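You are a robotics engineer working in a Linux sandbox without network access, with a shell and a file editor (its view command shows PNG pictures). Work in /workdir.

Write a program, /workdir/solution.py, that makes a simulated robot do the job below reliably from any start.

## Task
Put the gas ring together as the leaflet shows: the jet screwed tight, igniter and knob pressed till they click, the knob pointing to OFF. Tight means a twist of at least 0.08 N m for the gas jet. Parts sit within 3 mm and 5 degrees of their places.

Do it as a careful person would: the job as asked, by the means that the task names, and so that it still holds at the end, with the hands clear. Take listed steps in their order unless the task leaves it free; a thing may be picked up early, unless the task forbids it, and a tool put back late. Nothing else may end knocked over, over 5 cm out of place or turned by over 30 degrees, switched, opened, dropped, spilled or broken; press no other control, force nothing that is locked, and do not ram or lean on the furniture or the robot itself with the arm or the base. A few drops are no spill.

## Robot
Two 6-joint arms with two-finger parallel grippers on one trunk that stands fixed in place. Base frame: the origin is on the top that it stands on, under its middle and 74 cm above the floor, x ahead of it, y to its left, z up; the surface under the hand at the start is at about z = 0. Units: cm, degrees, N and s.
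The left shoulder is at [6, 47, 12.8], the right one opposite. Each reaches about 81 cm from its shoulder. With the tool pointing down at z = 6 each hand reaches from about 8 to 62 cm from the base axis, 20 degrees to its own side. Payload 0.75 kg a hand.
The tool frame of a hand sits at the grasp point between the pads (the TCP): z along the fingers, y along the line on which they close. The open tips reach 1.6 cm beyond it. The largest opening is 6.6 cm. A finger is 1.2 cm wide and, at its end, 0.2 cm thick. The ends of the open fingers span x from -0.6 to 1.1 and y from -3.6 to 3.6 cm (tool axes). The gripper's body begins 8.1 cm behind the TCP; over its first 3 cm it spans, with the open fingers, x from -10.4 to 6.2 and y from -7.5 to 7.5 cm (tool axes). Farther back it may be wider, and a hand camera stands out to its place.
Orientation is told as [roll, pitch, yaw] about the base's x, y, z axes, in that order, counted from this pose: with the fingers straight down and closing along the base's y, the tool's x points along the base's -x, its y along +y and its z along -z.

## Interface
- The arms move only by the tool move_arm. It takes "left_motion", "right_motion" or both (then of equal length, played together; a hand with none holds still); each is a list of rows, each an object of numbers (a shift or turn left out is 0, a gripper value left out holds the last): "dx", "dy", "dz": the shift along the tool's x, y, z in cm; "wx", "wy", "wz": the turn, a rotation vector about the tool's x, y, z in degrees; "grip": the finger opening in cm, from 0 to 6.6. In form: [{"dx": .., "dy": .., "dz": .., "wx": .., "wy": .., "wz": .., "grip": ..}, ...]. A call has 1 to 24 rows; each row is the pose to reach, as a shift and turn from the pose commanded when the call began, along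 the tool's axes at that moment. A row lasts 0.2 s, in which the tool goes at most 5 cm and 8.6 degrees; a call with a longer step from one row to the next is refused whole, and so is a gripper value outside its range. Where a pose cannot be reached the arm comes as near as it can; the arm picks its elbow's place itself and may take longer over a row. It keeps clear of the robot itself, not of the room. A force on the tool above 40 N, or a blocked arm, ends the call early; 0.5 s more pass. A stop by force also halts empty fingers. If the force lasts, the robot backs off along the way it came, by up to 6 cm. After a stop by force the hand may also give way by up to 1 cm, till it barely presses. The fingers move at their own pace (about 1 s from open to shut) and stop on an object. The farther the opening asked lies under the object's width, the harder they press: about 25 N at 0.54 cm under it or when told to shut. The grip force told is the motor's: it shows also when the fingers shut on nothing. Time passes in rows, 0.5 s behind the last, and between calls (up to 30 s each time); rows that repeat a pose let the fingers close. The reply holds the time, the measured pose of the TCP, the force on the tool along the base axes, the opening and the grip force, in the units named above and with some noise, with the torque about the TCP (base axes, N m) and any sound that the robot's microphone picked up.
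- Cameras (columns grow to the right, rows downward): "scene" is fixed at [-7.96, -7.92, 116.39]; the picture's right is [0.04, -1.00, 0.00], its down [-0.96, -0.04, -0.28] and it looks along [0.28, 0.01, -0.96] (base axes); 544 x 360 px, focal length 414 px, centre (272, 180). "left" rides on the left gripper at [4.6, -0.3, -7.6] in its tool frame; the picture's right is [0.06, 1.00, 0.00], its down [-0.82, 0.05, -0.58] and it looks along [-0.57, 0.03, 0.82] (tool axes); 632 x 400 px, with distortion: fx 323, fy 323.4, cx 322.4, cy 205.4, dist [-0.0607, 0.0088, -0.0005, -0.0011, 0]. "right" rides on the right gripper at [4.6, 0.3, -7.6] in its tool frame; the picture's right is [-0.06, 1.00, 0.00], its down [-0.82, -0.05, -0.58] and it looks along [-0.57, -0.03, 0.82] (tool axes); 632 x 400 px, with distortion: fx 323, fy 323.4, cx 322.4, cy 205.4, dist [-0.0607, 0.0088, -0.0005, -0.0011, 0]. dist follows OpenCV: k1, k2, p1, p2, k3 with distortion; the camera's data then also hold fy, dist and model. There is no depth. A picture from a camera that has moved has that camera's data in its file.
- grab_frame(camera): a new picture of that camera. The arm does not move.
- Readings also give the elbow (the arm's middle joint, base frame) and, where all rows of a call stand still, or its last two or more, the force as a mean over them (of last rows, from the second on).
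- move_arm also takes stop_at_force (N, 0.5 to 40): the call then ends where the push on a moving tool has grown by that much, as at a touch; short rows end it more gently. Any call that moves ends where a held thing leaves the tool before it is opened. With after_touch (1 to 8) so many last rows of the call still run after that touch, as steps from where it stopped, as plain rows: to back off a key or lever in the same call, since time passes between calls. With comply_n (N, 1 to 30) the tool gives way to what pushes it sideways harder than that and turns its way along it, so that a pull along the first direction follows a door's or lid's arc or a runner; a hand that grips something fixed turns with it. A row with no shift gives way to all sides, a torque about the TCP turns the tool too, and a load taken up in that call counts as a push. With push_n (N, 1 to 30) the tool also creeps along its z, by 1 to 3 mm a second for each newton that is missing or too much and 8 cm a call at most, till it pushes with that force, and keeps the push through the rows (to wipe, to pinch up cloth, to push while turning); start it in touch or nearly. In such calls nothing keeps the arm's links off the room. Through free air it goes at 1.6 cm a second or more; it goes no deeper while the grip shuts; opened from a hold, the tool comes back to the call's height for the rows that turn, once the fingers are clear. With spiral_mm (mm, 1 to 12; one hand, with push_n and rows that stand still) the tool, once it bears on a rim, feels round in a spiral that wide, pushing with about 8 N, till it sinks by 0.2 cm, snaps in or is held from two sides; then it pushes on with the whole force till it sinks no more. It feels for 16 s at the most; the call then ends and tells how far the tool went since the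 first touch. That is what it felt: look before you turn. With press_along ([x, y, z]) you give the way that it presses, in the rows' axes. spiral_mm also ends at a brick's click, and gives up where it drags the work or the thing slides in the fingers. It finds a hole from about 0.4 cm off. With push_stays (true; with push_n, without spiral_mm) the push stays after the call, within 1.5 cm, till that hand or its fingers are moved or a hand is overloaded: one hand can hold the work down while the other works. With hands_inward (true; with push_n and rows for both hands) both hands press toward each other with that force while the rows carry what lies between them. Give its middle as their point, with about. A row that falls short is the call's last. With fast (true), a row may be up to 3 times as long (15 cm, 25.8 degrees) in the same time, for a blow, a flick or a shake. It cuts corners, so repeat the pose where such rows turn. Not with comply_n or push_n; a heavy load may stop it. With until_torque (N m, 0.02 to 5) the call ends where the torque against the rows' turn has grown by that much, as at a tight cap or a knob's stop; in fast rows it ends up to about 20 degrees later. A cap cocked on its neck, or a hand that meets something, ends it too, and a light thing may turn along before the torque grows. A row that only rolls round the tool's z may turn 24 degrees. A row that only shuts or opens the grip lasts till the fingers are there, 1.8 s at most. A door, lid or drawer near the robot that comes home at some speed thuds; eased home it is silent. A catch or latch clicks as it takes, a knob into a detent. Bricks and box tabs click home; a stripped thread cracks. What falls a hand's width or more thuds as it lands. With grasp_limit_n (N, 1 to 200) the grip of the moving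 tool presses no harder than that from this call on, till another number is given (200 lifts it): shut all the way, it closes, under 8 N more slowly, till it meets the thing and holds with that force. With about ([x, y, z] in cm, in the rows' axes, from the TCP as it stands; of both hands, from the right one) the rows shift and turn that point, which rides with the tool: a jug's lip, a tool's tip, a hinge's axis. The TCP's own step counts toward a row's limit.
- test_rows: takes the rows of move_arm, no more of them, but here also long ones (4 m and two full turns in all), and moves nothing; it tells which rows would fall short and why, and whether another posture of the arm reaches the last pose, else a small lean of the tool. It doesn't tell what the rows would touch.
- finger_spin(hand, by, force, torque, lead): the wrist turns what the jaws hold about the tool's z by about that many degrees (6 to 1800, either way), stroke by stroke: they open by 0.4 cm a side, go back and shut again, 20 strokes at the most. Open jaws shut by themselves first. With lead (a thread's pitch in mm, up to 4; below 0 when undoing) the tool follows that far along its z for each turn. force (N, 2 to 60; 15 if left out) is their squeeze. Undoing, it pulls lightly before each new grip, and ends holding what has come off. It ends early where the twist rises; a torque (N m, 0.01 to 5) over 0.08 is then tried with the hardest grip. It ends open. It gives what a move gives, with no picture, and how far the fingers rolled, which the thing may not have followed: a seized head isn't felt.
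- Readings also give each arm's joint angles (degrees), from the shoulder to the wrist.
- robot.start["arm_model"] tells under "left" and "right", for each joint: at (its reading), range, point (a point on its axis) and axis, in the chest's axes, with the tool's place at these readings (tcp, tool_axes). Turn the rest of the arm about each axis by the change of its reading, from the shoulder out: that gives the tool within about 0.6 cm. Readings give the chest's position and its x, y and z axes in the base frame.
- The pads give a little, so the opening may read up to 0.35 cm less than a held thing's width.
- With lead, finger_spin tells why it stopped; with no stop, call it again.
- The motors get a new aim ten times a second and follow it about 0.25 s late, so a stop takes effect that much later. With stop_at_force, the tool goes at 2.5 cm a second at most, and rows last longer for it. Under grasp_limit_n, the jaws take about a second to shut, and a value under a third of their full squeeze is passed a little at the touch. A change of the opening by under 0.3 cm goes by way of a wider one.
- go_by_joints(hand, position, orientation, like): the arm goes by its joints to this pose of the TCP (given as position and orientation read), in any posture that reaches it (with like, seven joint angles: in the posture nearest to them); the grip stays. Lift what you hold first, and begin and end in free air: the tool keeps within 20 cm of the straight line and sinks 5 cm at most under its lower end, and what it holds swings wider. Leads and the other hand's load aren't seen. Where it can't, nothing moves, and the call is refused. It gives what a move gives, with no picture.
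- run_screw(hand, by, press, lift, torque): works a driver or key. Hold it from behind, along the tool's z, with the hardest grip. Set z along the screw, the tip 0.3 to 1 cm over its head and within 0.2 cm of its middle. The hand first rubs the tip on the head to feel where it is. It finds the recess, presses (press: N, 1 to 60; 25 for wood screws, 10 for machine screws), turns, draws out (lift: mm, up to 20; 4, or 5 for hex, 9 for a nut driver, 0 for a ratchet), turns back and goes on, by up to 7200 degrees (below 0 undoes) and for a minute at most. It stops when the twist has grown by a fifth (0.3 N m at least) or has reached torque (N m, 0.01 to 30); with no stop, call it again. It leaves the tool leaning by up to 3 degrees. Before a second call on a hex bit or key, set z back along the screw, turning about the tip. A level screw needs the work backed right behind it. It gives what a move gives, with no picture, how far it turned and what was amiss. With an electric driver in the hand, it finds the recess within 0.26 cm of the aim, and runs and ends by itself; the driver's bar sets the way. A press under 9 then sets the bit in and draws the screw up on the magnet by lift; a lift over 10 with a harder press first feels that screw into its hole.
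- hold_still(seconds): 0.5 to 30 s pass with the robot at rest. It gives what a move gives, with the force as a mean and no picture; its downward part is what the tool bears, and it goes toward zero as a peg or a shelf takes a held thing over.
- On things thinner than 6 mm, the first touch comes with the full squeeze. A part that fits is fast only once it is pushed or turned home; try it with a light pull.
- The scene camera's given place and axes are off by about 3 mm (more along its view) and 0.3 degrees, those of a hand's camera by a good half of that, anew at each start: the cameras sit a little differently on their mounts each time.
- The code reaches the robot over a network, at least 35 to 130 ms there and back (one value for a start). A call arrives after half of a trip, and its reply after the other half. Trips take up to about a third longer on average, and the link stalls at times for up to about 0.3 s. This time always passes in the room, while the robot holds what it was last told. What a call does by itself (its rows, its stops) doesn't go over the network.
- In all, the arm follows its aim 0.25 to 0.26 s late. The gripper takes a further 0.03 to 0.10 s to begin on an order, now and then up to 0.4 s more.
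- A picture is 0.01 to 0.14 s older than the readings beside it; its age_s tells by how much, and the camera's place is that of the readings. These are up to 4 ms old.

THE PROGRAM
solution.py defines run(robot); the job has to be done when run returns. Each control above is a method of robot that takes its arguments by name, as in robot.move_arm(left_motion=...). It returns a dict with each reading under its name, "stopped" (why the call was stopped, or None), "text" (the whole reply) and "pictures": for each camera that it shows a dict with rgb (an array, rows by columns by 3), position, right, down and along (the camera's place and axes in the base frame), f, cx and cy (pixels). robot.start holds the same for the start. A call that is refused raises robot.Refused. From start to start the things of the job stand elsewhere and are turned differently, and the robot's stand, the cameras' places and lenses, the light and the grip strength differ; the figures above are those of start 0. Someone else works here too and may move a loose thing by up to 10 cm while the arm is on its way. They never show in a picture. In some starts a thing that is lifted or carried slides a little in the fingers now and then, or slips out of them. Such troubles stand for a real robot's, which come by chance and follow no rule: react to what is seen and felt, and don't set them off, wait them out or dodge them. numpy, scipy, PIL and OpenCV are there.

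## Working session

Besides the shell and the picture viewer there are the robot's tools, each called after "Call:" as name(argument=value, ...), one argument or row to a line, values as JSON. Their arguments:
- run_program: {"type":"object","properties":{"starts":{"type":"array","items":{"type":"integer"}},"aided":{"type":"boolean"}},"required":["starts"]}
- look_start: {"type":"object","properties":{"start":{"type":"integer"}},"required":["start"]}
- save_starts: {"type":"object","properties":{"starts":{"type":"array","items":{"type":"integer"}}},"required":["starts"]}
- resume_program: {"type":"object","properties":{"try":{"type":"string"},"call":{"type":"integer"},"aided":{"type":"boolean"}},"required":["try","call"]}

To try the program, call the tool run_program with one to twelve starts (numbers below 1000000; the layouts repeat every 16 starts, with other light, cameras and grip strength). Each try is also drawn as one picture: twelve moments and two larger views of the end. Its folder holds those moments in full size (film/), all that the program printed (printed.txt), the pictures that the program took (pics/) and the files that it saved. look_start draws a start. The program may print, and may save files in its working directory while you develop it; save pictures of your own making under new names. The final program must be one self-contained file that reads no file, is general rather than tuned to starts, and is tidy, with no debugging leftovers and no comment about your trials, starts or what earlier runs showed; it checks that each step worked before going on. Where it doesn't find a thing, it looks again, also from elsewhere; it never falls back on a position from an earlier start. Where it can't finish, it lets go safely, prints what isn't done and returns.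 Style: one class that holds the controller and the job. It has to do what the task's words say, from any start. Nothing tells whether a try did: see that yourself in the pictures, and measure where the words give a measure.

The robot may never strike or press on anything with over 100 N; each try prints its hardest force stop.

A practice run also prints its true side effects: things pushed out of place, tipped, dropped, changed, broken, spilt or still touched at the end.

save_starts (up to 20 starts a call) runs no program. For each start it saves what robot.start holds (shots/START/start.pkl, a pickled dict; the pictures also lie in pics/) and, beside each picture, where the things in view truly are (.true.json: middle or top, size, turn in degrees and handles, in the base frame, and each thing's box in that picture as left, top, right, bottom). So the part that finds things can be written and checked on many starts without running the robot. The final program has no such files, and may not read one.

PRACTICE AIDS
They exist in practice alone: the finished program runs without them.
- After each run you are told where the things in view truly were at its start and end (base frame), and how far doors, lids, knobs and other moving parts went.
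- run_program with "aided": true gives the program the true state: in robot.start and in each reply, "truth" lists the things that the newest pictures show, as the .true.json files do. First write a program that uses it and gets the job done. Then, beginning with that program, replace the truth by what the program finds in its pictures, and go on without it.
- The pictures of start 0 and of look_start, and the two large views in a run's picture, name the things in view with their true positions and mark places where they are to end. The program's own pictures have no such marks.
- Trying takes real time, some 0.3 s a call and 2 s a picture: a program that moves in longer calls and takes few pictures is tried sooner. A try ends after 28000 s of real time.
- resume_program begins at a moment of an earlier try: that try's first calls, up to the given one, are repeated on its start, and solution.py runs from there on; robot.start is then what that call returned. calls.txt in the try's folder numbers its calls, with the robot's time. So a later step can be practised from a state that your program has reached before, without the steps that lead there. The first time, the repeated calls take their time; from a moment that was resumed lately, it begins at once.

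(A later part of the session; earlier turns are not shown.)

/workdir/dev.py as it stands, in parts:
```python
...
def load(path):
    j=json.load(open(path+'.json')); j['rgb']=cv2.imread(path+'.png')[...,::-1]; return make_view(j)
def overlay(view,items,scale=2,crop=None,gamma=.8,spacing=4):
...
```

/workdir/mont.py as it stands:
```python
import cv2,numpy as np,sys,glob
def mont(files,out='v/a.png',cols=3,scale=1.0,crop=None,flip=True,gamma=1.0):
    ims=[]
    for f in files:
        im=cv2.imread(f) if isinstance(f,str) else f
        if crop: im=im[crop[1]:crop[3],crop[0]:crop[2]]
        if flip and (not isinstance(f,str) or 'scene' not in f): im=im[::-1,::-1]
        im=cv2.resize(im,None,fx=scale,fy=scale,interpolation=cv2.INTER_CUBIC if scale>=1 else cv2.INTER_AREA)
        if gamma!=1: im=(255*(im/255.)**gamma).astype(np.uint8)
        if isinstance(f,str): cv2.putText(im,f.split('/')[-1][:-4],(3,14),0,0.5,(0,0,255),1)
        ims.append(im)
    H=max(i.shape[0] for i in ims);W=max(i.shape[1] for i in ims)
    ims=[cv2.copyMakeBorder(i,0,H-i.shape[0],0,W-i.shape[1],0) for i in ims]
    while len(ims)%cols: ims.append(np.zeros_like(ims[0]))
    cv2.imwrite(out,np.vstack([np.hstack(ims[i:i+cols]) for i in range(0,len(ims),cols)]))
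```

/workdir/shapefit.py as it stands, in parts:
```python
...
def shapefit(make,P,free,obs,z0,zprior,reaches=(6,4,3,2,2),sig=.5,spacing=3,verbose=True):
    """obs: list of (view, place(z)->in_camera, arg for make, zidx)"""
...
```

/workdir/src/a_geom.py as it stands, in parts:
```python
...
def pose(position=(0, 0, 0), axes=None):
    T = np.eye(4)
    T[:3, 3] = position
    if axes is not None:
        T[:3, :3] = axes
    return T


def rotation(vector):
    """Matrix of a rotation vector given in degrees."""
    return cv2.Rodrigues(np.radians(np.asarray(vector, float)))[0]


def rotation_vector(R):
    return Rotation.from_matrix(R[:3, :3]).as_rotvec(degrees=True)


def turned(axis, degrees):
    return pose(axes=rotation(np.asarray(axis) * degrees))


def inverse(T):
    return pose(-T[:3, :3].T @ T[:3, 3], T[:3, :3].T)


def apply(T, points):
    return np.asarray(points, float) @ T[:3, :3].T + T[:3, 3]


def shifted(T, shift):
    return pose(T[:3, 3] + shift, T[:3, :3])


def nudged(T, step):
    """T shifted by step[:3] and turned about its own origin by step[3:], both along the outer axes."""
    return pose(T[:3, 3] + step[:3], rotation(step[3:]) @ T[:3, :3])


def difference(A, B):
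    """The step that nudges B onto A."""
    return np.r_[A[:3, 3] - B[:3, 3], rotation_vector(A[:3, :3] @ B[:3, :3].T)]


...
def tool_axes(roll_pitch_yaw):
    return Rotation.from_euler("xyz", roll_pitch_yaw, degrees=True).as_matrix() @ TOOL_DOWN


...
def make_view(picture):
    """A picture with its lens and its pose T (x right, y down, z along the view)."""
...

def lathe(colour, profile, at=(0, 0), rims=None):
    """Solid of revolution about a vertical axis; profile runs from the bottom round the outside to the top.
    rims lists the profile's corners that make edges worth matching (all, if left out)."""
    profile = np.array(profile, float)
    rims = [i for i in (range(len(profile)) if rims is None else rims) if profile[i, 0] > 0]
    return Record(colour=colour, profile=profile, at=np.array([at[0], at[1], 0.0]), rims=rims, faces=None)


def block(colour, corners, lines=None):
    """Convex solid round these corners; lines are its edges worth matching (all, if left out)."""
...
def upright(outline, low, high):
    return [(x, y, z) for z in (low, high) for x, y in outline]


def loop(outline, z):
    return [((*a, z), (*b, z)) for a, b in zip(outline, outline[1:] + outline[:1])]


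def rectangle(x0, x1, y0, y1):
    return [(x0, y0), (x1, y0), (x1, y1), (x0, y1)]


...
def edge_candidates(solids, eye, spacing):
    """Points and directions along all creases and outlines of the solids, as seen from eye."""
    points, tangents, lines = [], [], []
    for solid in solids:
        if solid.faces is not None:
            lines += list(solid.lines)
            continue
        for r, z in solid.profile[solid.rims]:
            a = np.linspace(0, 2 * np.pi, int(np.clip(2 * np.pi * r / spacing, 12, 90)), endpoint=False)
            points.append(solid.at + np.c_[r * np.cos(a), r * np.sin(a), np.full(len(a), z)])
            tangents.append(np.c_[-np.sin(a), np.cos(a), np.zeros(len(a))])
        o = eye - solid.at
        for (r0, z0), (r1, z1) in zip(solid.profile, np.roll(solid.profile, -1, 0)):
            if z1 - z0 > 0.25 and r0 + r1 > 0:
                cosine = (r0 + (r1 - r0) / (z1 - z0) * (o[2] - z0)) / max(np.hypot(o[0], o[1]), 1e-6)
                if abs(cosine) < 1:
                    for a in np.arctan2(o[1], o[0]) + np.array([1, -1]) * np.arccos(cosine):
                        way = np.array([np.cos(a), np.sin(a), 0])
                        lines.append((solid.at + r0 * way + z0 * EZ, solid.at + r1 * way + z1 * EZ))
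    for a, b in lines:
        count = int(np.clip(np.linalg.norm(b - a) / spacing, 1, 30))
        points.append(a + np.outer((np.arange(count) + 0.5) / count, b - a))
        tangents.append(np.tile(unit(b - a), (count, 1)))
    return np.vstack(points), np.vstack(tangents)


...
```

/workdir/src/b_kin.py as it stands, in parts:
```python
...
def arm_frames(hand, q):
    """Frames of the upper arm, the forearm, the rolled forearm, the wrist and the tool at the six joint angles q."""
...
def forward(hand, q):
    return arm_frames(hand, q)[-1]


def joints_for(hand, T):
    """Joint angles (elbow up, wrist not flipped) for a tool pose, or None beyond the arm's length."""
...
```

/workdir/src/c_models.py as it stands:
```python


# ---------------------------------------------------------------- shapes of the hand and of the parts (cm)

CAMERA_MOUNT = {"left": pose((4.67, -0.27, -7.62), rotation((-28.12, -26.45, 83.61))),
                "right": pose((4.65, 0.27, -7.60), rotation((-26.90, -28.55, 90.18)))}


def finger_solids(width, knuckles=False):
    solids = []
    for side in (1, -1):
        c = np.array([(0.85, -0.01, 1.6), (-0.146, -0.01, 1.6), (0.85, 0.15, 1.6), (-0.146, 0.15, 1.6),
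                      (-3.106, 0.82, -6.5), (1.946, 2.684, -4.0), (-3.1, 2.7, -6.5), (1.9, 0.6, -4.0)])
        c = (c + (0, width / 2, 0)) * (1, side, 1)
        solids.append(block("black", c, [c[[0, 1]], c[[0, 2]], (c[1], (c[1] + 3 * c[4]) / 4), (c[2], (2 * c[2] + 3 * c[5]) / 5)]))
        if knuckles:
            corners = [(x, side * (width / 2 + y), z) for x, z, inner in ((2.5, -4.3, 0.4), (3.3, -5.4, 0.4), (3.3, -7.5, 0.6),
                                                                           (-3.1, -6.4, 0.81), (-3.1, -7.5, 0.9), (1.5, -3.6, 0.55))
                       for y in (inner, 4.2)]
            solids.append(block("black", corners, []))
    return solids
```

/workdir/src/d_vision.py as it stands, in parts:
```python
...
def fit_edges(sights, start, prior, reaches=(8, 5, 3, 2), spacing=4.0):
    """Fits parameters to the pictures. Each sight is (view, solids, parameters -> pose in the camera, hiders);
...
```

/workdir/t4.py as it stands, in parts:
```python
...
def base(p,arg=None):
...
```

```bash
cd /workdir; cat > t5.py <<'E'
from t4 import *
O=pickle.load(open('basefits.pkl','rb'))[::2]
obs=[]
for k,o in enumerate(O):
    o['v'].rgb=o['v'].rgb.astype(np.float32)
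    obs.append((o['v'],(lambda z,k=k,C=o['C']: pose(z[6*k:6*k+3],rotation(z[6*k+3:6*k+6]))@C),None,range(6*k,6*k+6)))
free=[k for k in P if k not in('w','zk')]
P2,z=shapefit(base,P,free,obs,np.zeros(6*len(O)),lambda z:z/2,reaches=(6,5,4,3,2,2,2),spacing=4)
ims=[]
for i in (3,20,45,70):
    v,pl,w,_=obs[i]; v.T=np.eye(4); ims.append(overlay(v,[(base(P2),pl(z))],scale=1.5,spacing=6))
mont(ims,cols=2)
pickle.dump(P2,open('baseP.pkl','wb'))
E
time python3 t5.py
```

```text
med [0.09 0.17 0.18 0.2  0.15 0.18 0.16 0.2  0.15 0.28 0.17 0.23 0.2  0.19 0.16 0.13 0.21 0.15 0.16 0.15 0.11 0.22 0.16 0.16 0.17 0.18 0.17 0.13 0.19 0.07]
x0=-15.552, x1=10.454, rc=1.125, top=5.931, rw=7.112, rw0=7.131, zf=4.498, rb=1.093, zb=5.401, rs=0.372, zs=6.216, ri=0.385, ro=0.587, zo=5.290, xo=-3.707, rd=0.811, zd=5.990, rk=0.296, xk=-12.555, m0=-10.454, m1=-9.908, mw=0.122, qi=0.629, qo=0.998, zq=6.433, q=8.238
real	0m37.038s
user	1m12.859s
sys	0m0.399s
```

View /workdir/v/a.png

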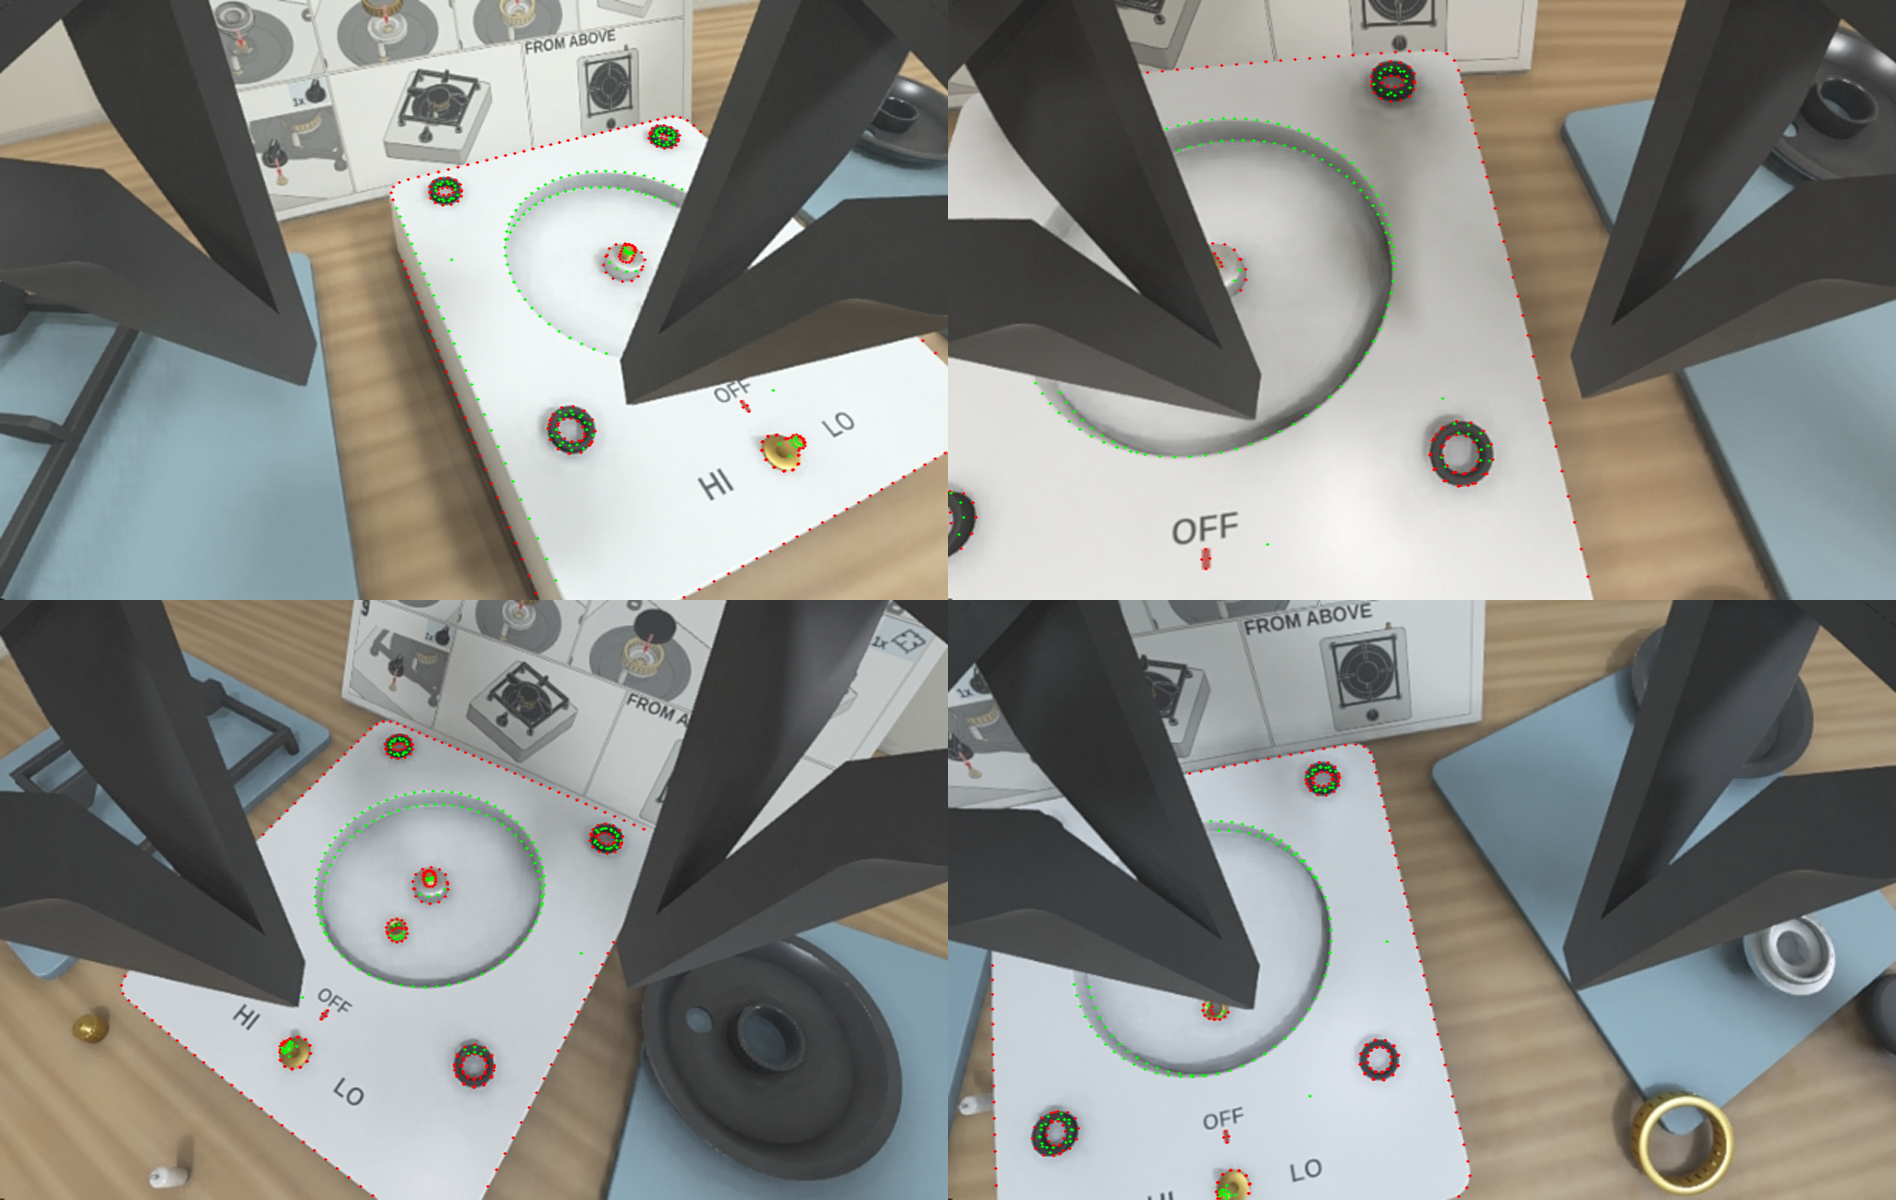

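```bash
cd /workdir; cat >> src/c_models.py <<'E'


# The base's frame: on the table under the middle of the well, x away from the knob.
DECK, WELL_FLOOR, STUB_TOP, SOCKET_TOP, SPINDLE_TOP = 6.0, 4.57, 6.28, 5.36, 7.5
SOCKET_X, SPINDLE_X, FOOT = -3.69, -12.5, 8.2
BASE_OUTLINE = rectangle(-15.5, 10.5, -11.5, 11.5)


def base_solids():
    def arc(x, y, start):
        return [(x + 1.12 * np.cos(a), y + 1.12 * np.sin(a)) for a in np.radians(start + np.arange(0, 91, 30))]

    back, front = arc(9.29, -10.33, 270) + arc(9.29, 10.33, 0), arc(-14.36, 10.33, 90) + arc(-14.36, -10.33, 180)
    mark = rectangle(-10.41, -9.86, -0.12, 0.12)
    decks = (back + [(7.2, 11.45), (7.2, -11.45)], front + [(-7.2, 11.45), (-7.2, -11.45)],
             rectangle(-7.2, 7.2, 7.2, 11.45), rectangle(-7.2, 7.2, -11.45, -7.2))
    return [
        block("white", upright(back + front, 0, WELL_FLOOR), loop(back + front, DECK)),
        lathe("white", [(7.09, WELL_FLOOR), (10.2, WELL_FLOOR), (10.2, DECK), (7.08, DECK)], rims=[0, 3], outlined=False),
        *(block("white", upright(deck, WELL_FLOOR, DECK), []) for deck in decks),
        lathe("steel", [(0, WELL_FLOOR), (1.09, WELL_FLOOR), (1.09, 5.47), (0, 5.47)]),
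        lathe("brass", [(0, 5.47), (0.37, 5.47), (0.37, 6.2), (0.29, STUB_TOP), (0, STUB_TOP)]),
        lathe("brass", [(0.38, WELL_FLOOR), (0.585, WELL_FLOOR), (0.585, SOCKET_TOP), (0.38, SOCKET_TOP)], (SOCKET_X, 0), [0, 1, 2]),
        lathe("brass", [(0, DECK), (0.81, DECK), (0.81, 6.06), (0.295, 6.06), (0.295, 7.44), (0.175, 7.56), (0, 7.56)],
              (SPINDLE_X, 0), [1, 2, 4, 5]),
        block("red", upright(mark, DECK, DECK + 0.002), loop(mark, DECK + 0.002)),
        *(lathe("black", [(0.626, DECK), (0.993, DECK), (0.993, 6.5), (0.626, 6.5)], (x, y))
          for x in (FOOT, -FOOT) for y in (FOOT, -FOOT))]


BASE = base_solids()
E
python3 - <<'E'
s=open('/workdir/src/a_geom.py').read()
s=s.replace("at=(0, 0), rims=None):","at=(0, 0), rims=None, outlined=True):").replace("rims=rims, faces=None)","rims=rims, outlined=outlined, faces=None)").replace("if z1 - z0 > 0.25 and r0 + r1 > 0:","if solid.outlined and z1 - z0 > 0.25 and r0 + r1 > 0:")
open('/workdir/src/a_geom.py','w').write(s)
E
cat > t6.py <<'E'
from dev import *
O=pickle.load(open('basefits.pkl','rb'))
for o in O:
    v=o['v']; v.rgb=v.rgb.astype(np.float32); C=o['C']
    x,cov,sh=fit_edges([(v,BASE,lambda x:pose(x[:3],rotation(x[3:]))@C,())],np.zeros(6),lambda x:x/[1,1,1,3,3,3],(8,5,3,2,2),4)
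    o['C']=pose(x[:3],rotation(x[3:]))@C; o['cov']=cov; o['share']=sh[0].share; o['vT']=v.T
    o['TB']=shifted(o['TB'],[-.5,0,0]); del o['v']
pickle.dump(O,open('basefits2.pkl','wb'))
for s,h in ((0,'right'),(2,'left')):
  for o in [o for o in O if o['s']==s and o['h']==h][:16]:
    true=o['TB']@inverse(o['C'])@inverse(o['M']); l=o['last']; read=pose(l[h+'_position'],tool_axes(l[h+'_orientation']))
    L=inverse(read)@true
    print(np.delete(l[h+'_joint angles'],2).round(),difference(true,read),'tool',L[:3,3],rotation_vector(L),round(o['share'],2),np.sqrt(np.diag(o['cov']))[3:].max().round(2))
E
python3 t6.py
```

```text
[60. 26. 66.  3. 91. 63.] [ 0.03  0.22 -0.12 -0.76 -1.33 -0.11] tool [-0.03  0.22  0.12] [ 0.67 -1.37  0.19] 0.93 0.08
[ 62.  18.  70.  -2. 105. -13.] [-0.02  0.15 -0.12 -0.6  -1.37 -0.05] tool [-0.17  0.06  0.09] [1.43 0.2  0.38] 0.96 0.1
[ 52.  42.  34.  24. 111.  82.] [-0.04  0.23 -0.31 -1.03 -0.97 -0.46] tool [-0.01  0.21  0.33] [ 0.34 -1.27  0.69] 0.91 0.09
[ 54.  16.  80.   9.  84. 100.] [ 0.06  0.01 -0.16 -0.66 -1.19 -0.06] tool [-0.06  0.05  0.15] [-0.42 -1.3   0.03] 0.94 0.17
[ 60.  28.  62.  10. 108.  32.] [-0.03  0.15 -0.28 -0.75 -1.48 -0.09] tool [-0.14  0.15  0.24] [ 1.27 -0.92  0.57] 0.91 0.13
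[ 51.  24.  64. -15.  98. -79.] [ 0.07  0.16 -0.05 -0.62 -0.81 -0.09] tool [-0.09 -0.16  0.02] [0.21 0.99 0.18] 0.94 0.12
[ 58.  40.  47.   2. 114.   5.] [-0.04  0.16 -0.16 -0.72 -1.33 -0.19] tool [-0.15  0.13  0.12] [ 1.33 -0.21  0.72] 0.91 0.09
[ 42.  18.  66.   1. 109.   4.] [ 0.06  0.06 -0.09 -0.93 -1.02 -0.11] tool [-0.1   0.01  0.07] [ 1.3  -0.24  0.4 ] 0.96 0.14
[ 56.  24.  64.  15. 100.  71.] [-0.    0.19 -0.24 -0.8  -1.18 -0.25] tool [-0.03  0.19  0.24] [ 0.42 -1.32  0.42] 0.9 0.13
[ 58.  31.  64.   4. 109.  10.] [-0.    0.12 -0.21 -0.96 -1.49 -0.06] tool [-0.17  0.08  0.15] [ 1.57 -0.28  0.79] 0.9 0.15
[ 61.  38.  49.  11. 105.  46.] [-0.06  0.2  -0.26 -0.8  -1.43 -0.25] tool [-0.07  0.21  0.24] [ 1.05 -1.13  0.59] 0.92 0.09
[ 61.  36.  46.  17. 117.  47.] [-0.09  0.2  -0.28 -0.87 -1.31 -0.18] tool [-0.1   0.22  0.26] [ 1.06 -0.93  0.71] 0.93 0.14
[63. 17. 76.  4. 90. 61.] [ 0.02  0.15 -0.19 -0.63 -1.5  -0.05] tool [-0.04  0.16  0.18] [ 0.66 -1.48  0.15] 0.92 0.08
[ 58.  44.  38.  -6. 101. 105.] [-0.01  0.22 -0.12 -0.92 -1.43 -0.42] tool [0.18 0.14 0.1 ] [-0.4  -1.62  0.51] 0.87 0.1
[50. 19. 82. 10. 88. 54.] [-0.04  0.04 -0.2  -0.91 -1.28  0.17] tool [-0.    0.04  0.2 ] [ 0.81 -1.36  0.04] 0.92 0.15
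[ 44.  34.  46.  23.  87. 123.] [ 0.02  0.19 -0.33 -1.22 -0.56 -0.44] tool [0.02 0.07 0.37] [-0.46 -1.3   0.31] 0.91 0.12
[ 44.  30.  58.  27.  88. 102.] [ 0.28  0.4   0.58 -0.21  4.25  4.24] tool [-0.17 -0.   -0.74] [-1.13  2.56 -5.31] 0.89 0.11
[ 56.  31.  49.  12.  91. 129.] [0.27 0.51 0.42 0.03 3.62 4.71] tool [-0.45 -0.09 -0.55] [-2.18  1.17 -5.4 ] 0.92 0.09
[53. 29. 59. 28. 94. 92.] [0.2  0.46 0.65 0.75 3.8  4.18] tool [-0.09  0.27 -0.77] [-0.61  2.72 -4.97] 0.93 0.16
[ 59.  25.  55.   9. 112.  42.] [0.2  0.52 0.44 0.47 2.15 4.6 ] tool [ 0.09  0.57 -0.42] [ 1.45  2.27 -4.34] 0.93 0.12
[ 46.  41.  28.  22. 120.  72.] [0.25 0.61 0.5  0.52 2.96 3.7 ] tool [-0.19  0.52 -0.61] [ 0.18  2.77 -3.88] 0.89 0.14
[ 60.  27.  67.  15.  78. 126.] [0.19 0.38 0.4  0.19 3.76 5.1 ] tool [-0.29 -0.02 -0.51] [-1.96  1.41 -5.86] 0.95 0.11
[61. 21. 71.  8. 91. 81.] [0.1  0.49 0.4  0.16 2.85 5.04] tool [-0.21  0.44 -0.42] [-0.4   2.76 -5.08] 0.94 0.12
[ 47.  18.  70.   2. 102.  12.] [ 0.08  0.35  0.39 -0.38  2.24  5.08] tool [ 0.2   0.34 -0.36] [ 2.47  1.64 -4.71] 0.91 0.11
[ 63.  38.  45.   2. 100.  36.] [ 0.18  0.4   0.29 -0.02  2.5   5.18] tool [ 0.04  0.44 -0.29] [ 1.44  2.29 -5.07] 0.93 0.11
[ 58.  26.  62.   0.  94. -38.] [ 0.12  0.45  0.31 -0.51  2.88  4.97] tool [ 0.46  0.06 -0.31] [ 2.85 -0.94 -4.92] 0.86 0.14
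[ 48.  42.  31.  24. 120.  70.] [0.36 0.62 0.45 0.95 2.95 3.89] tool [-0.26  0.54 -0.6 ] [ 0.21  2.78 -4.12] 0.89 0.12
[ 55.  45.  33.  13. 100. 103.] [0.29 0.46 0.44 0.09 3.24 4.6 ] tool [-0.42  0.13 -0.54] [-1.29  2.32 -4.97] 0.93 0.11
[65. 21. 77.  1. 84. 77.] [ 0.06  0.47  0.32 -0.44  2.64  5.56] tool [-0.15  0.45 -0.3 ] [-0.03  2.87 -5.46] 0.93 0.09
[ 57.  20.  80.  14.  74. 116.] [ 0.15  0.34  0.44 -0.07  3.71  5.54] tool [-0.25  0.04 -0.52] [-1.74  1.95 -6.13] 0.98 0.2
[ 67.  36.  32.   4. 112. 100.] [0.28 0.53 0.29 0.3  2.45 4.29] tool [-0.49  0.32 -0.32] [-1.22  2.02 -4.34] 0.94 0.17
[57. 18. 72.  6. 95. 57.] [ 0.03  0.47  0.3  -0.24  2.59  5.2 ] tool [ 0.01  0.47 -0.28] [ 0.94  2.74 -5.04] 0.94 0.12
```

```bash
cd /workdir; cat > t7.py <<'E'
from dev import *
O=pickle.load(open('basefits2.pkl','rb'))
def grav(h,q):
    up,fo,ro,wr,to=arm_frames(h,q)
    ms=[(0.8,apply(up,[2,0,20])),(0.7,apply(fo,[0,0,15])),(0.9,apply(to,[-1,0,-12]))]
    ax=[(up[:3,3],up[:3,1],0),(fo[:3,3],fo[:3,1],1),(ro[:3,3],-SIDE[h]*ro[:3,2],2),(wr[:3,3],wr[:3,1],2)]
    return np.array([0]+[sum(np.cross(p-o,[0,0,-m*.0981])@a for m,p in ms[k:]) for o,a,k in ax]+[0])
def run(o,use,show=True):
    h=o[0]['h']
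    reads=[pose(a['last'][h+'_position'],tool_axes(a['last'][h+'_orientation'])) for a in o]
    qs=[joints_for(h,T) for T in reads]; G=[grav(h,q) for q in qs]
    trues=[a['TB']@inverse(a['C'])@inverse(a['M']) for a in o]
    dirs=[np.sign(q-np.delete(a['prev'][h+'_joint angles'],2)) for q,a in zip(qs,o)]
    def res(x):
        off,comp,back,base,tool=x.reshape(5,6)
        r=[]
        for q,g,d,T in zip(qs,G,dirs,trues):
            F=forward(h,q+off*('o' in use)+comp*g*('c' in use)+back*d*('b' in use))
            if 't' in use: F=F@pose(tool[:3],rotation(tool[3:]))
            if 'B' in use: T=nudged(T,np.r_[base[:3],0,0,0]); T=pose(o[0]['TB'][:3,3])@turned(EZ,base[5])@pose(-o[0]['TB'][:3,3])@T
            r.append(difference(T,F)/[.05,.05,.05,.15,.15,.15])
        return np.r_[np.ravel(r),x/np.r_[[3]*6,[2]*6,[1]*6,[.1]*3,1,1,.3,[.5]*3,[3]*3]]
    s=least_squares(res,np.zeros(30),loss='soft_l1'); r=s.fun[:-30].reshape(-1,6)*[.05,.05,.05,.15,.15,.15]
    X=s.x.reshape(5,6)
    print(' ',use.ljust(6),'rms',r.std(0),*[f'{k}{X[i]}' for i,k in enumerate('ocbBt') if k in use and show])
for s in (0,12,2):
    for h in HANDS:
        o=[a for a in O if a['s']==s and a['h']==h and a['share']>.8 and a['prev']]
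        print(s,h,len(o))
        for use in ('oB','ocB','ocBt','ocbBt'): run(o,use,use in('ocB','ocbBt'))
E
python3 t7.py
```

```text
0 left 26
  oB     rms [0.03 0.02 0.04 0.08 0.11 0.1 ]
  ocB    rms [0.02 0.02 0.04 0.08 0.12 0.1 ] o[-0.09 -0.07  0.6   1.15 -1.09 -0.94] c[-0.   -0.01 -0.16 -0.16  0.2   0.  ] B[ 0.11 -0.23  0.    0.    0.   -0.23]
  ocBt   rms [0.02 0.02 0.04 0.07 0.09 0.1 ]
  ocbBt  rms [0.02 0.02 0.03 0.07 0.08 0.1 ] o[-0.08 -0.    0.85  1.1  -0.97 -0.46] c[ 0.   -0.02 -0.24  0.16  0.2  -0.  ] b[0.01 0.02 0.03 0.05 0.   0.04] B[ 0.11 -0.2   0.01  0.    0.   -0.24] t[ 0.    0.01  0.01  0.11 -0.06  0.46]
0 right 26
  oB     rms [0.04 0.03 0.04 0.16 0.17 0.09]
  ocB    rms [0.04 0.03 0.04 0.14 0.17 0.09] o[ 0.63 -0.13 -1.29 -1.4  -0.47  0.49] c[-0.    0.03  0.43 -0.01 -0.63 -0.  ] B[-0.   -0.05 -0.04  0.    0.    0.24]
  ocBt   rms [0.03 0.04 0.04 0.14 0.1  0.08]
  ocbBt  rms [0.03 0.03 0.04 0.14 0.1  0.08] o[ 0.61  0.08 -0.85 -1.32 -0.43  0.29] c[-0.    0.02  0.29 -0.47 -0.84 -0.  ] b[0.01 0.01 0.03 0.03 0.03 0.03] B[ 0.   -0.02  0.06  0.   -0.    0.12] t[ 0.03  0.03 -0.19 -0.05 -0.22  0.29]
12 left 26
  oB     rms [0.03 0.02 0.04 0.1  0.12 0.07]
  ocB    rms [0.03 0.02 0.04 0.1  0.12 0.07] o[ 0.48 -0.18  0.06 -0.67 -1.02  0.16] c[ 0.    0.01  0.09  0.26  0.04 -0.  ] B[ 0.02  0.01  0.    0.    0.   -0.29]
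  ocBt   rms [0.03 0.02 0.04 0.09 0.1  0.07]
  ocbBt  rms [0.02 0.02 0.03 0.09 0.1  0.05] o[ 0.5  -0.05  0.25 -0.7  -0.91  0.09] c[-0.   -0.    0.01  0.18 -0.02 -0.  ] b[0.01 0.02 0.03 0.04 0.02 0.05] B[ 0.02  0.01  0.05  0.   -0.   -0.28] t[ 0.01 -0.   -0.06  0.1  -0.04 -0.09]
12 right 25
  oB     rms [0.05 0.04 0.04 0.15 0.17 0.11]
  ocB    rms [0.05 0.04 0.04 0.15 0.17 0.11] o[-0.92 -0.35  0.4   2.72 -0.55  0.98] c[ 0.    0.01 -0.02 -0.1   0.05 -0.  ] B[ 0.06  0.23 -0.    0.    0.   -0.06]
  ocBt   rms [0.04 0.04 0.04 0.1  0.15 0.09]
  ocbBt  rms [0.04 0.03 0.03 0.11 0.14 0.07] o[-0.89 -0.57  0.99  2.61 -0.41  0.52] c[-0.    0.02 -0.17 -0.27  0.22 -0.  ] b[0.03 0.   0.03 0.05 0.01 0.1 ] B[ 0.05  0.14  0.07  0.   -0.   -0.07] t[-0.   -0.02 -0.01 -0.19 -0.04  0.52]
2 left 26
  oB     rms [0.04 0.04 0.05 0.12 0.13 0.11]
  ocB    rms [0.04 0.04 0.05 0.11 0.13 0.11] o[-1.42 -0.31  0.88  2.69  0.87  4.42] c[ 0.    0.01 -0.18 -0.04  0.04  0.  ] B[-0.08  0.03 -0.13  0.    0.    0.49]
  ocBt   rms [0.03 0.04 0.05 0.11 0.08 0.1 ]
  ocbBt  rms [0.03 0.04 0.05 0.1  0.09 0.09] o[-1.37 -0.05  0.83  2.63  0.91  2.21] c[ 0.   -0.01 -0.19 -0.57 -0.23  0.  ] b[-0.    0.04  0.04  0.03  0.05  0.06] B[-0.07  0.03  0.01 -0.    0.    0.45] t[ 0.03  0.02 -0.21  0.14 -0.03 -2.21]
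2 right 26
  oB     rms [0.04 0.03 0.05 0.14 0.18 0.09]
  ocB    rms [0.04 0.03 0.05 0.15 0.16 0.09] o[-0.42  0.21 -0.3  -0.4   1.89 -3.09] c[-0.   -0.01  0.05 -0.25  0.4   0.  ] B[-0.16 -0.17 -0.03  0.    0.   -0.53]
  ocBt   rms [0.03 0.03 0.04 0.1  0.09 0.09]
  ocbBt  rms [0.03 0.03 0.04 0.11 0.09 0.07] o[-0.34  0.27  0.15 -0.58  1.93 -1.53] c[ 0.   -0.01 -0.07 -0.52  0.1   0.  ] b[-0.01 -0.    0.03  0.01  0.01  0.04] B[-0.16 -0.19  0.03  0.    0.   -0.51] t[ 0.02 -0.02 -0.13 -0.26 -0.04 -1.53]
```

```bash
cd /workdir
cat > t8.py <<'E'
from dev import *
for s in (0,12,2):
  D=pickle.load(open(f'runs/004_start{s}/data.pkl','rb'))
  for h in HANDS:
    P=[d for d in D if d.get('cam')==h]
    A=np.array([difference(inverse(pose(d['last'][h+'_position'],tool_axes(d['last'][h+'_orientation'])))@make_view(d['pic']).T,CAMERA_MOUNT[h]) for d in P])
    Bq=np.array([difference(inverse(forward(h,np.delete(d['last'][h+'_joint angles'],2)))@make_view(d['pic']).T,CAMERA_MOUNT[h]) for d in P])
    print(s,h,'still',A[:8].mean(0),A[:8].std(0),'| base',A[8:].mean(0),A[8:].std(0),'| fk',Bq[8:].mean(0),Bq[8:].std(0))
def lever(h,q):
    up,fo,ro,wr,to=arm_frames(h,q); rad=np.cross(up[:3,1],EZ)
    hand=to[:3,2]; hx=to[:3,0]
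    return dict(up=np.sin(np.radians(q[1]+11.3)),fo=np.sin(np.radians(q[1]+q[2])),ha=hand@rad,h4=np.cross(hand,-EZ)@(-SIDE[h]*ro[:3,2]),h5=np.cross(hand,-EZ)@wr[:3,1],x5=np.cross(hx,-EZ)@wr[:3,1],x4=np.cross(hx,-EZ)@(-SIDE[h]*ro[:3,2]))
for s in (0,12,2):
  D=pickle.load(open(f'runs/004_start{s}/data.pkl','rb'))
  for h in HANDS:
    R=[];prev=None
    for d in D:
        if d.get('h')!=h: continue
        if 'out of reach' in d['last']['text']: break
        qc=joints_for(h,d['cmd']); q=joints_for(h,d['T'])
        if prev is not None and qc is not None and np.abs(difference(d['cmd'],prev)).max()>1.5:
            df=difference(d['cmd'],prev); qb=joints_for(h,nudged(prev,df*.8))
            if qb is not None: R.append((q-qc,qc-qb,lever(h,q)))
        prev=d['cmd']
    print(s,h,len(R))
    for j,keys in enumerate(([],['up','fo','ha'],['fo','ha'],['h4','x4'],['h5','x5'],[])):
        r=[a for a in R if abs(a[1][j])>.4]; e=np.array([a[0][j] for a in r]); sg=np.sign([a[1][j] for a in r]); X=np.array([[a[2][k] for k in keys] for a in r]).reshape(len(r),-1)
        def f(x): 
            g=X@x[2:]; return g-sg*(x[0]+x[1]*np.abs(g))-e
        o=least_squares(lambda x:np.r_[f(x)/.05,x[1]-.4],np.r_[.1,.4,.3*np.ones(len(keys))],loss='soft_l1'); print('   j',j+1,o.x,'rms',f(o.x).std().round(2))
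E
python3 t8.py
```

```text
0 left still [-0.04  0.06 -0.   -0.04 -0.01 -0.03] [0.01 0.02 0.01 0.04 0.03 0.02] | base [ 0.01  0.04  0.    0.01  0.01 -0.05] [0.05 0.04 0.04 0.06 0.07 0.09] | fk [ 0.03  0.05 -0.02  0.01 -0.04 -0.1 ] [0.07 0.05 0.06 0.06 0.09 0.1 ]
0 right still [ 0.   -0.02 -0.01 -0.05  0.   -0.03] [0.01 0.01 0.01 0.04 0.03 0.02] | base [ 0.   -0.01 -0.    0.01  0.   -0.02] [0.03 0.03 0.03 0.07 0.07 0.08] | fk [ 0.02 -0.02  0.    0.02 -0.03  0.03] [0.05 0.04 0.04 0.05 0.09 0.09]
12 left still [ 0.01  0.05 -0.04 -0.03 -0.05  0.01] [0.01 0.02 0.01 0.04 0.03 0.02] | base [ 0.03  0.02 -0.02  0.    0.01 -0.03] [0.06 0.06 0.04 0.09 0.08 0.08] | fk [ 0.05  0.04 -0.02 -0.   -0.03 -0.08] [0.08 0.08 0.05 0.08 0.1  0.09]
12 right still [-0.01  0.01  0.03 -0.05 -0.04  0.  ] [0.01 0.01 0.02 0.04 0.03 0.02] | base [-0.   -0.02  0.    0.01  0.02 -0.04] [0.03 0.02 0.03 0.09 0.08 0.07] | fk [ 0.02 -0.03 -0.    0.01 -0.02  0.01] [0.04 0.03 0.03 0.07 0.07 0.07]
2 left still [-0.01 -0.08  0.02  0.07 -0.05  0.09] [0.01 0.01 0.01 0.02 0.02 0.02] | base [-0.02 -0.05  0.01 -0.02 -0.01  0.06] [0.06 0.04 0.05 0.08 0.08 0.12] | fk [-0.01 -0.04 -0.01 -0.01 -0.06  0.01] [0.04 0.04 0.05 0.09 0.09 0.12]
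2 right still [ 0.    0.03 -0.01  0.01 -0.03  0.08] [0.04 0.02 0.01 0.03 0.02 0.01] | base [-0.02  0.02 -0.01  0.01  0.    0.05] [0.02 0.02 0.02 0.05 0.07 0.1 ] | fk [ 0.01  0.01 -0.02  0.01 -0.06  0.1 ] [0.03 0.03 0.03 0.05 0.09 0.11]
0 left 28
   j 1 [0.07 0.4 ] rms 0.1
   j 2 [0.15 0.7  0.75 0.64 0.59] rms 0.23
   j 3 [ 0.5   0.07  0.49 -0.8 ] rms 0.31
   j 4 [ 0.2   1.6   0.37 -0.04] rms 0.11
   j 5 [ 0.27 -0.7   1.82 -0.1 ] rms 0.26
   j 6 [0.26 0.4 ] rms 0.18
0 right 31
   j 1 [0.09 0.4 ] rms 0.14
   j 2 [0.5  0.25 1.11 0.48 0.48] rms 0.11
   j 3 [0.2  0.62 0.47 0.11] rms 0.19
   j 4 [ 0.23 -0.28  0.98 -0.16] rms 0.17
   j 5 [0.19 2.06 0.14 0.06] rms 0.16
   j 6 [0.23 0.4 ] rms 0.15
12 left 28
   j 1 [0.07 0.4 ] rms 0.13
   j 2 [-0.13  0.87  0.71  0.65 -0.03] rms 0.24
   j 3 [-0.77  2.51  0.52 -0.19] rms 0.45
   j 4 [ 0.19  0.23  0.62 -0.11] rms 0.1
   j 5 [ 0.25  0.99  0.31 -0.02] rms 0.29
   j 6 [0.21 0.4 ] rms 0.17
12 right 31
   j 1 [0.13 0.4 ] rms 0.12
   j 2 [0.29 0.42 1.23 0.48 0.26] rms 0.27
   j 3 [-0.06  1.6   0.4  -0.2 ] rms 0.53
   j 4 [ 0.17 -0.02  0.39  0.08] rms 0.16
   j 5 [ 0.19  3.92 -0.29  0.03] rms 0.28
   j 6 [0.29 0.4 ] rms 0.15
2 left 31
   j 1 [0.15 0.4 ] rms 0.12
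   j 2 [-0.95  1.78  0.41  0.8   0.3 ] rms 0.2
   j 3 [ 0.44  0.18  0.51 -0.94] rms 0.3
   j 4 [ 0.17  1.57  0.34 -0.01] rms 0.13
   j 5 [ 0.27 -0.44  1.29  0.04] rms 0.25
   j 6 [0.3 0.4] rms 0.16
2 right 31
   j 1 [0.08 0.4 ] rms 0.1
   j 2 [ 0.21  0.6   0.92  0.57 -0.18] rms 0.2
   j 3 [ 0.65 -0.3   0.49  0.72] rms 0.26
   j 4 [ 0.11  1.03  0.4  -0.  ] rms 0.12
   j 5 [ 0.21  1.48 -0.4   0.07] rms 0.21
   j 6 [0.24 0.4 ] rms 0.16
```

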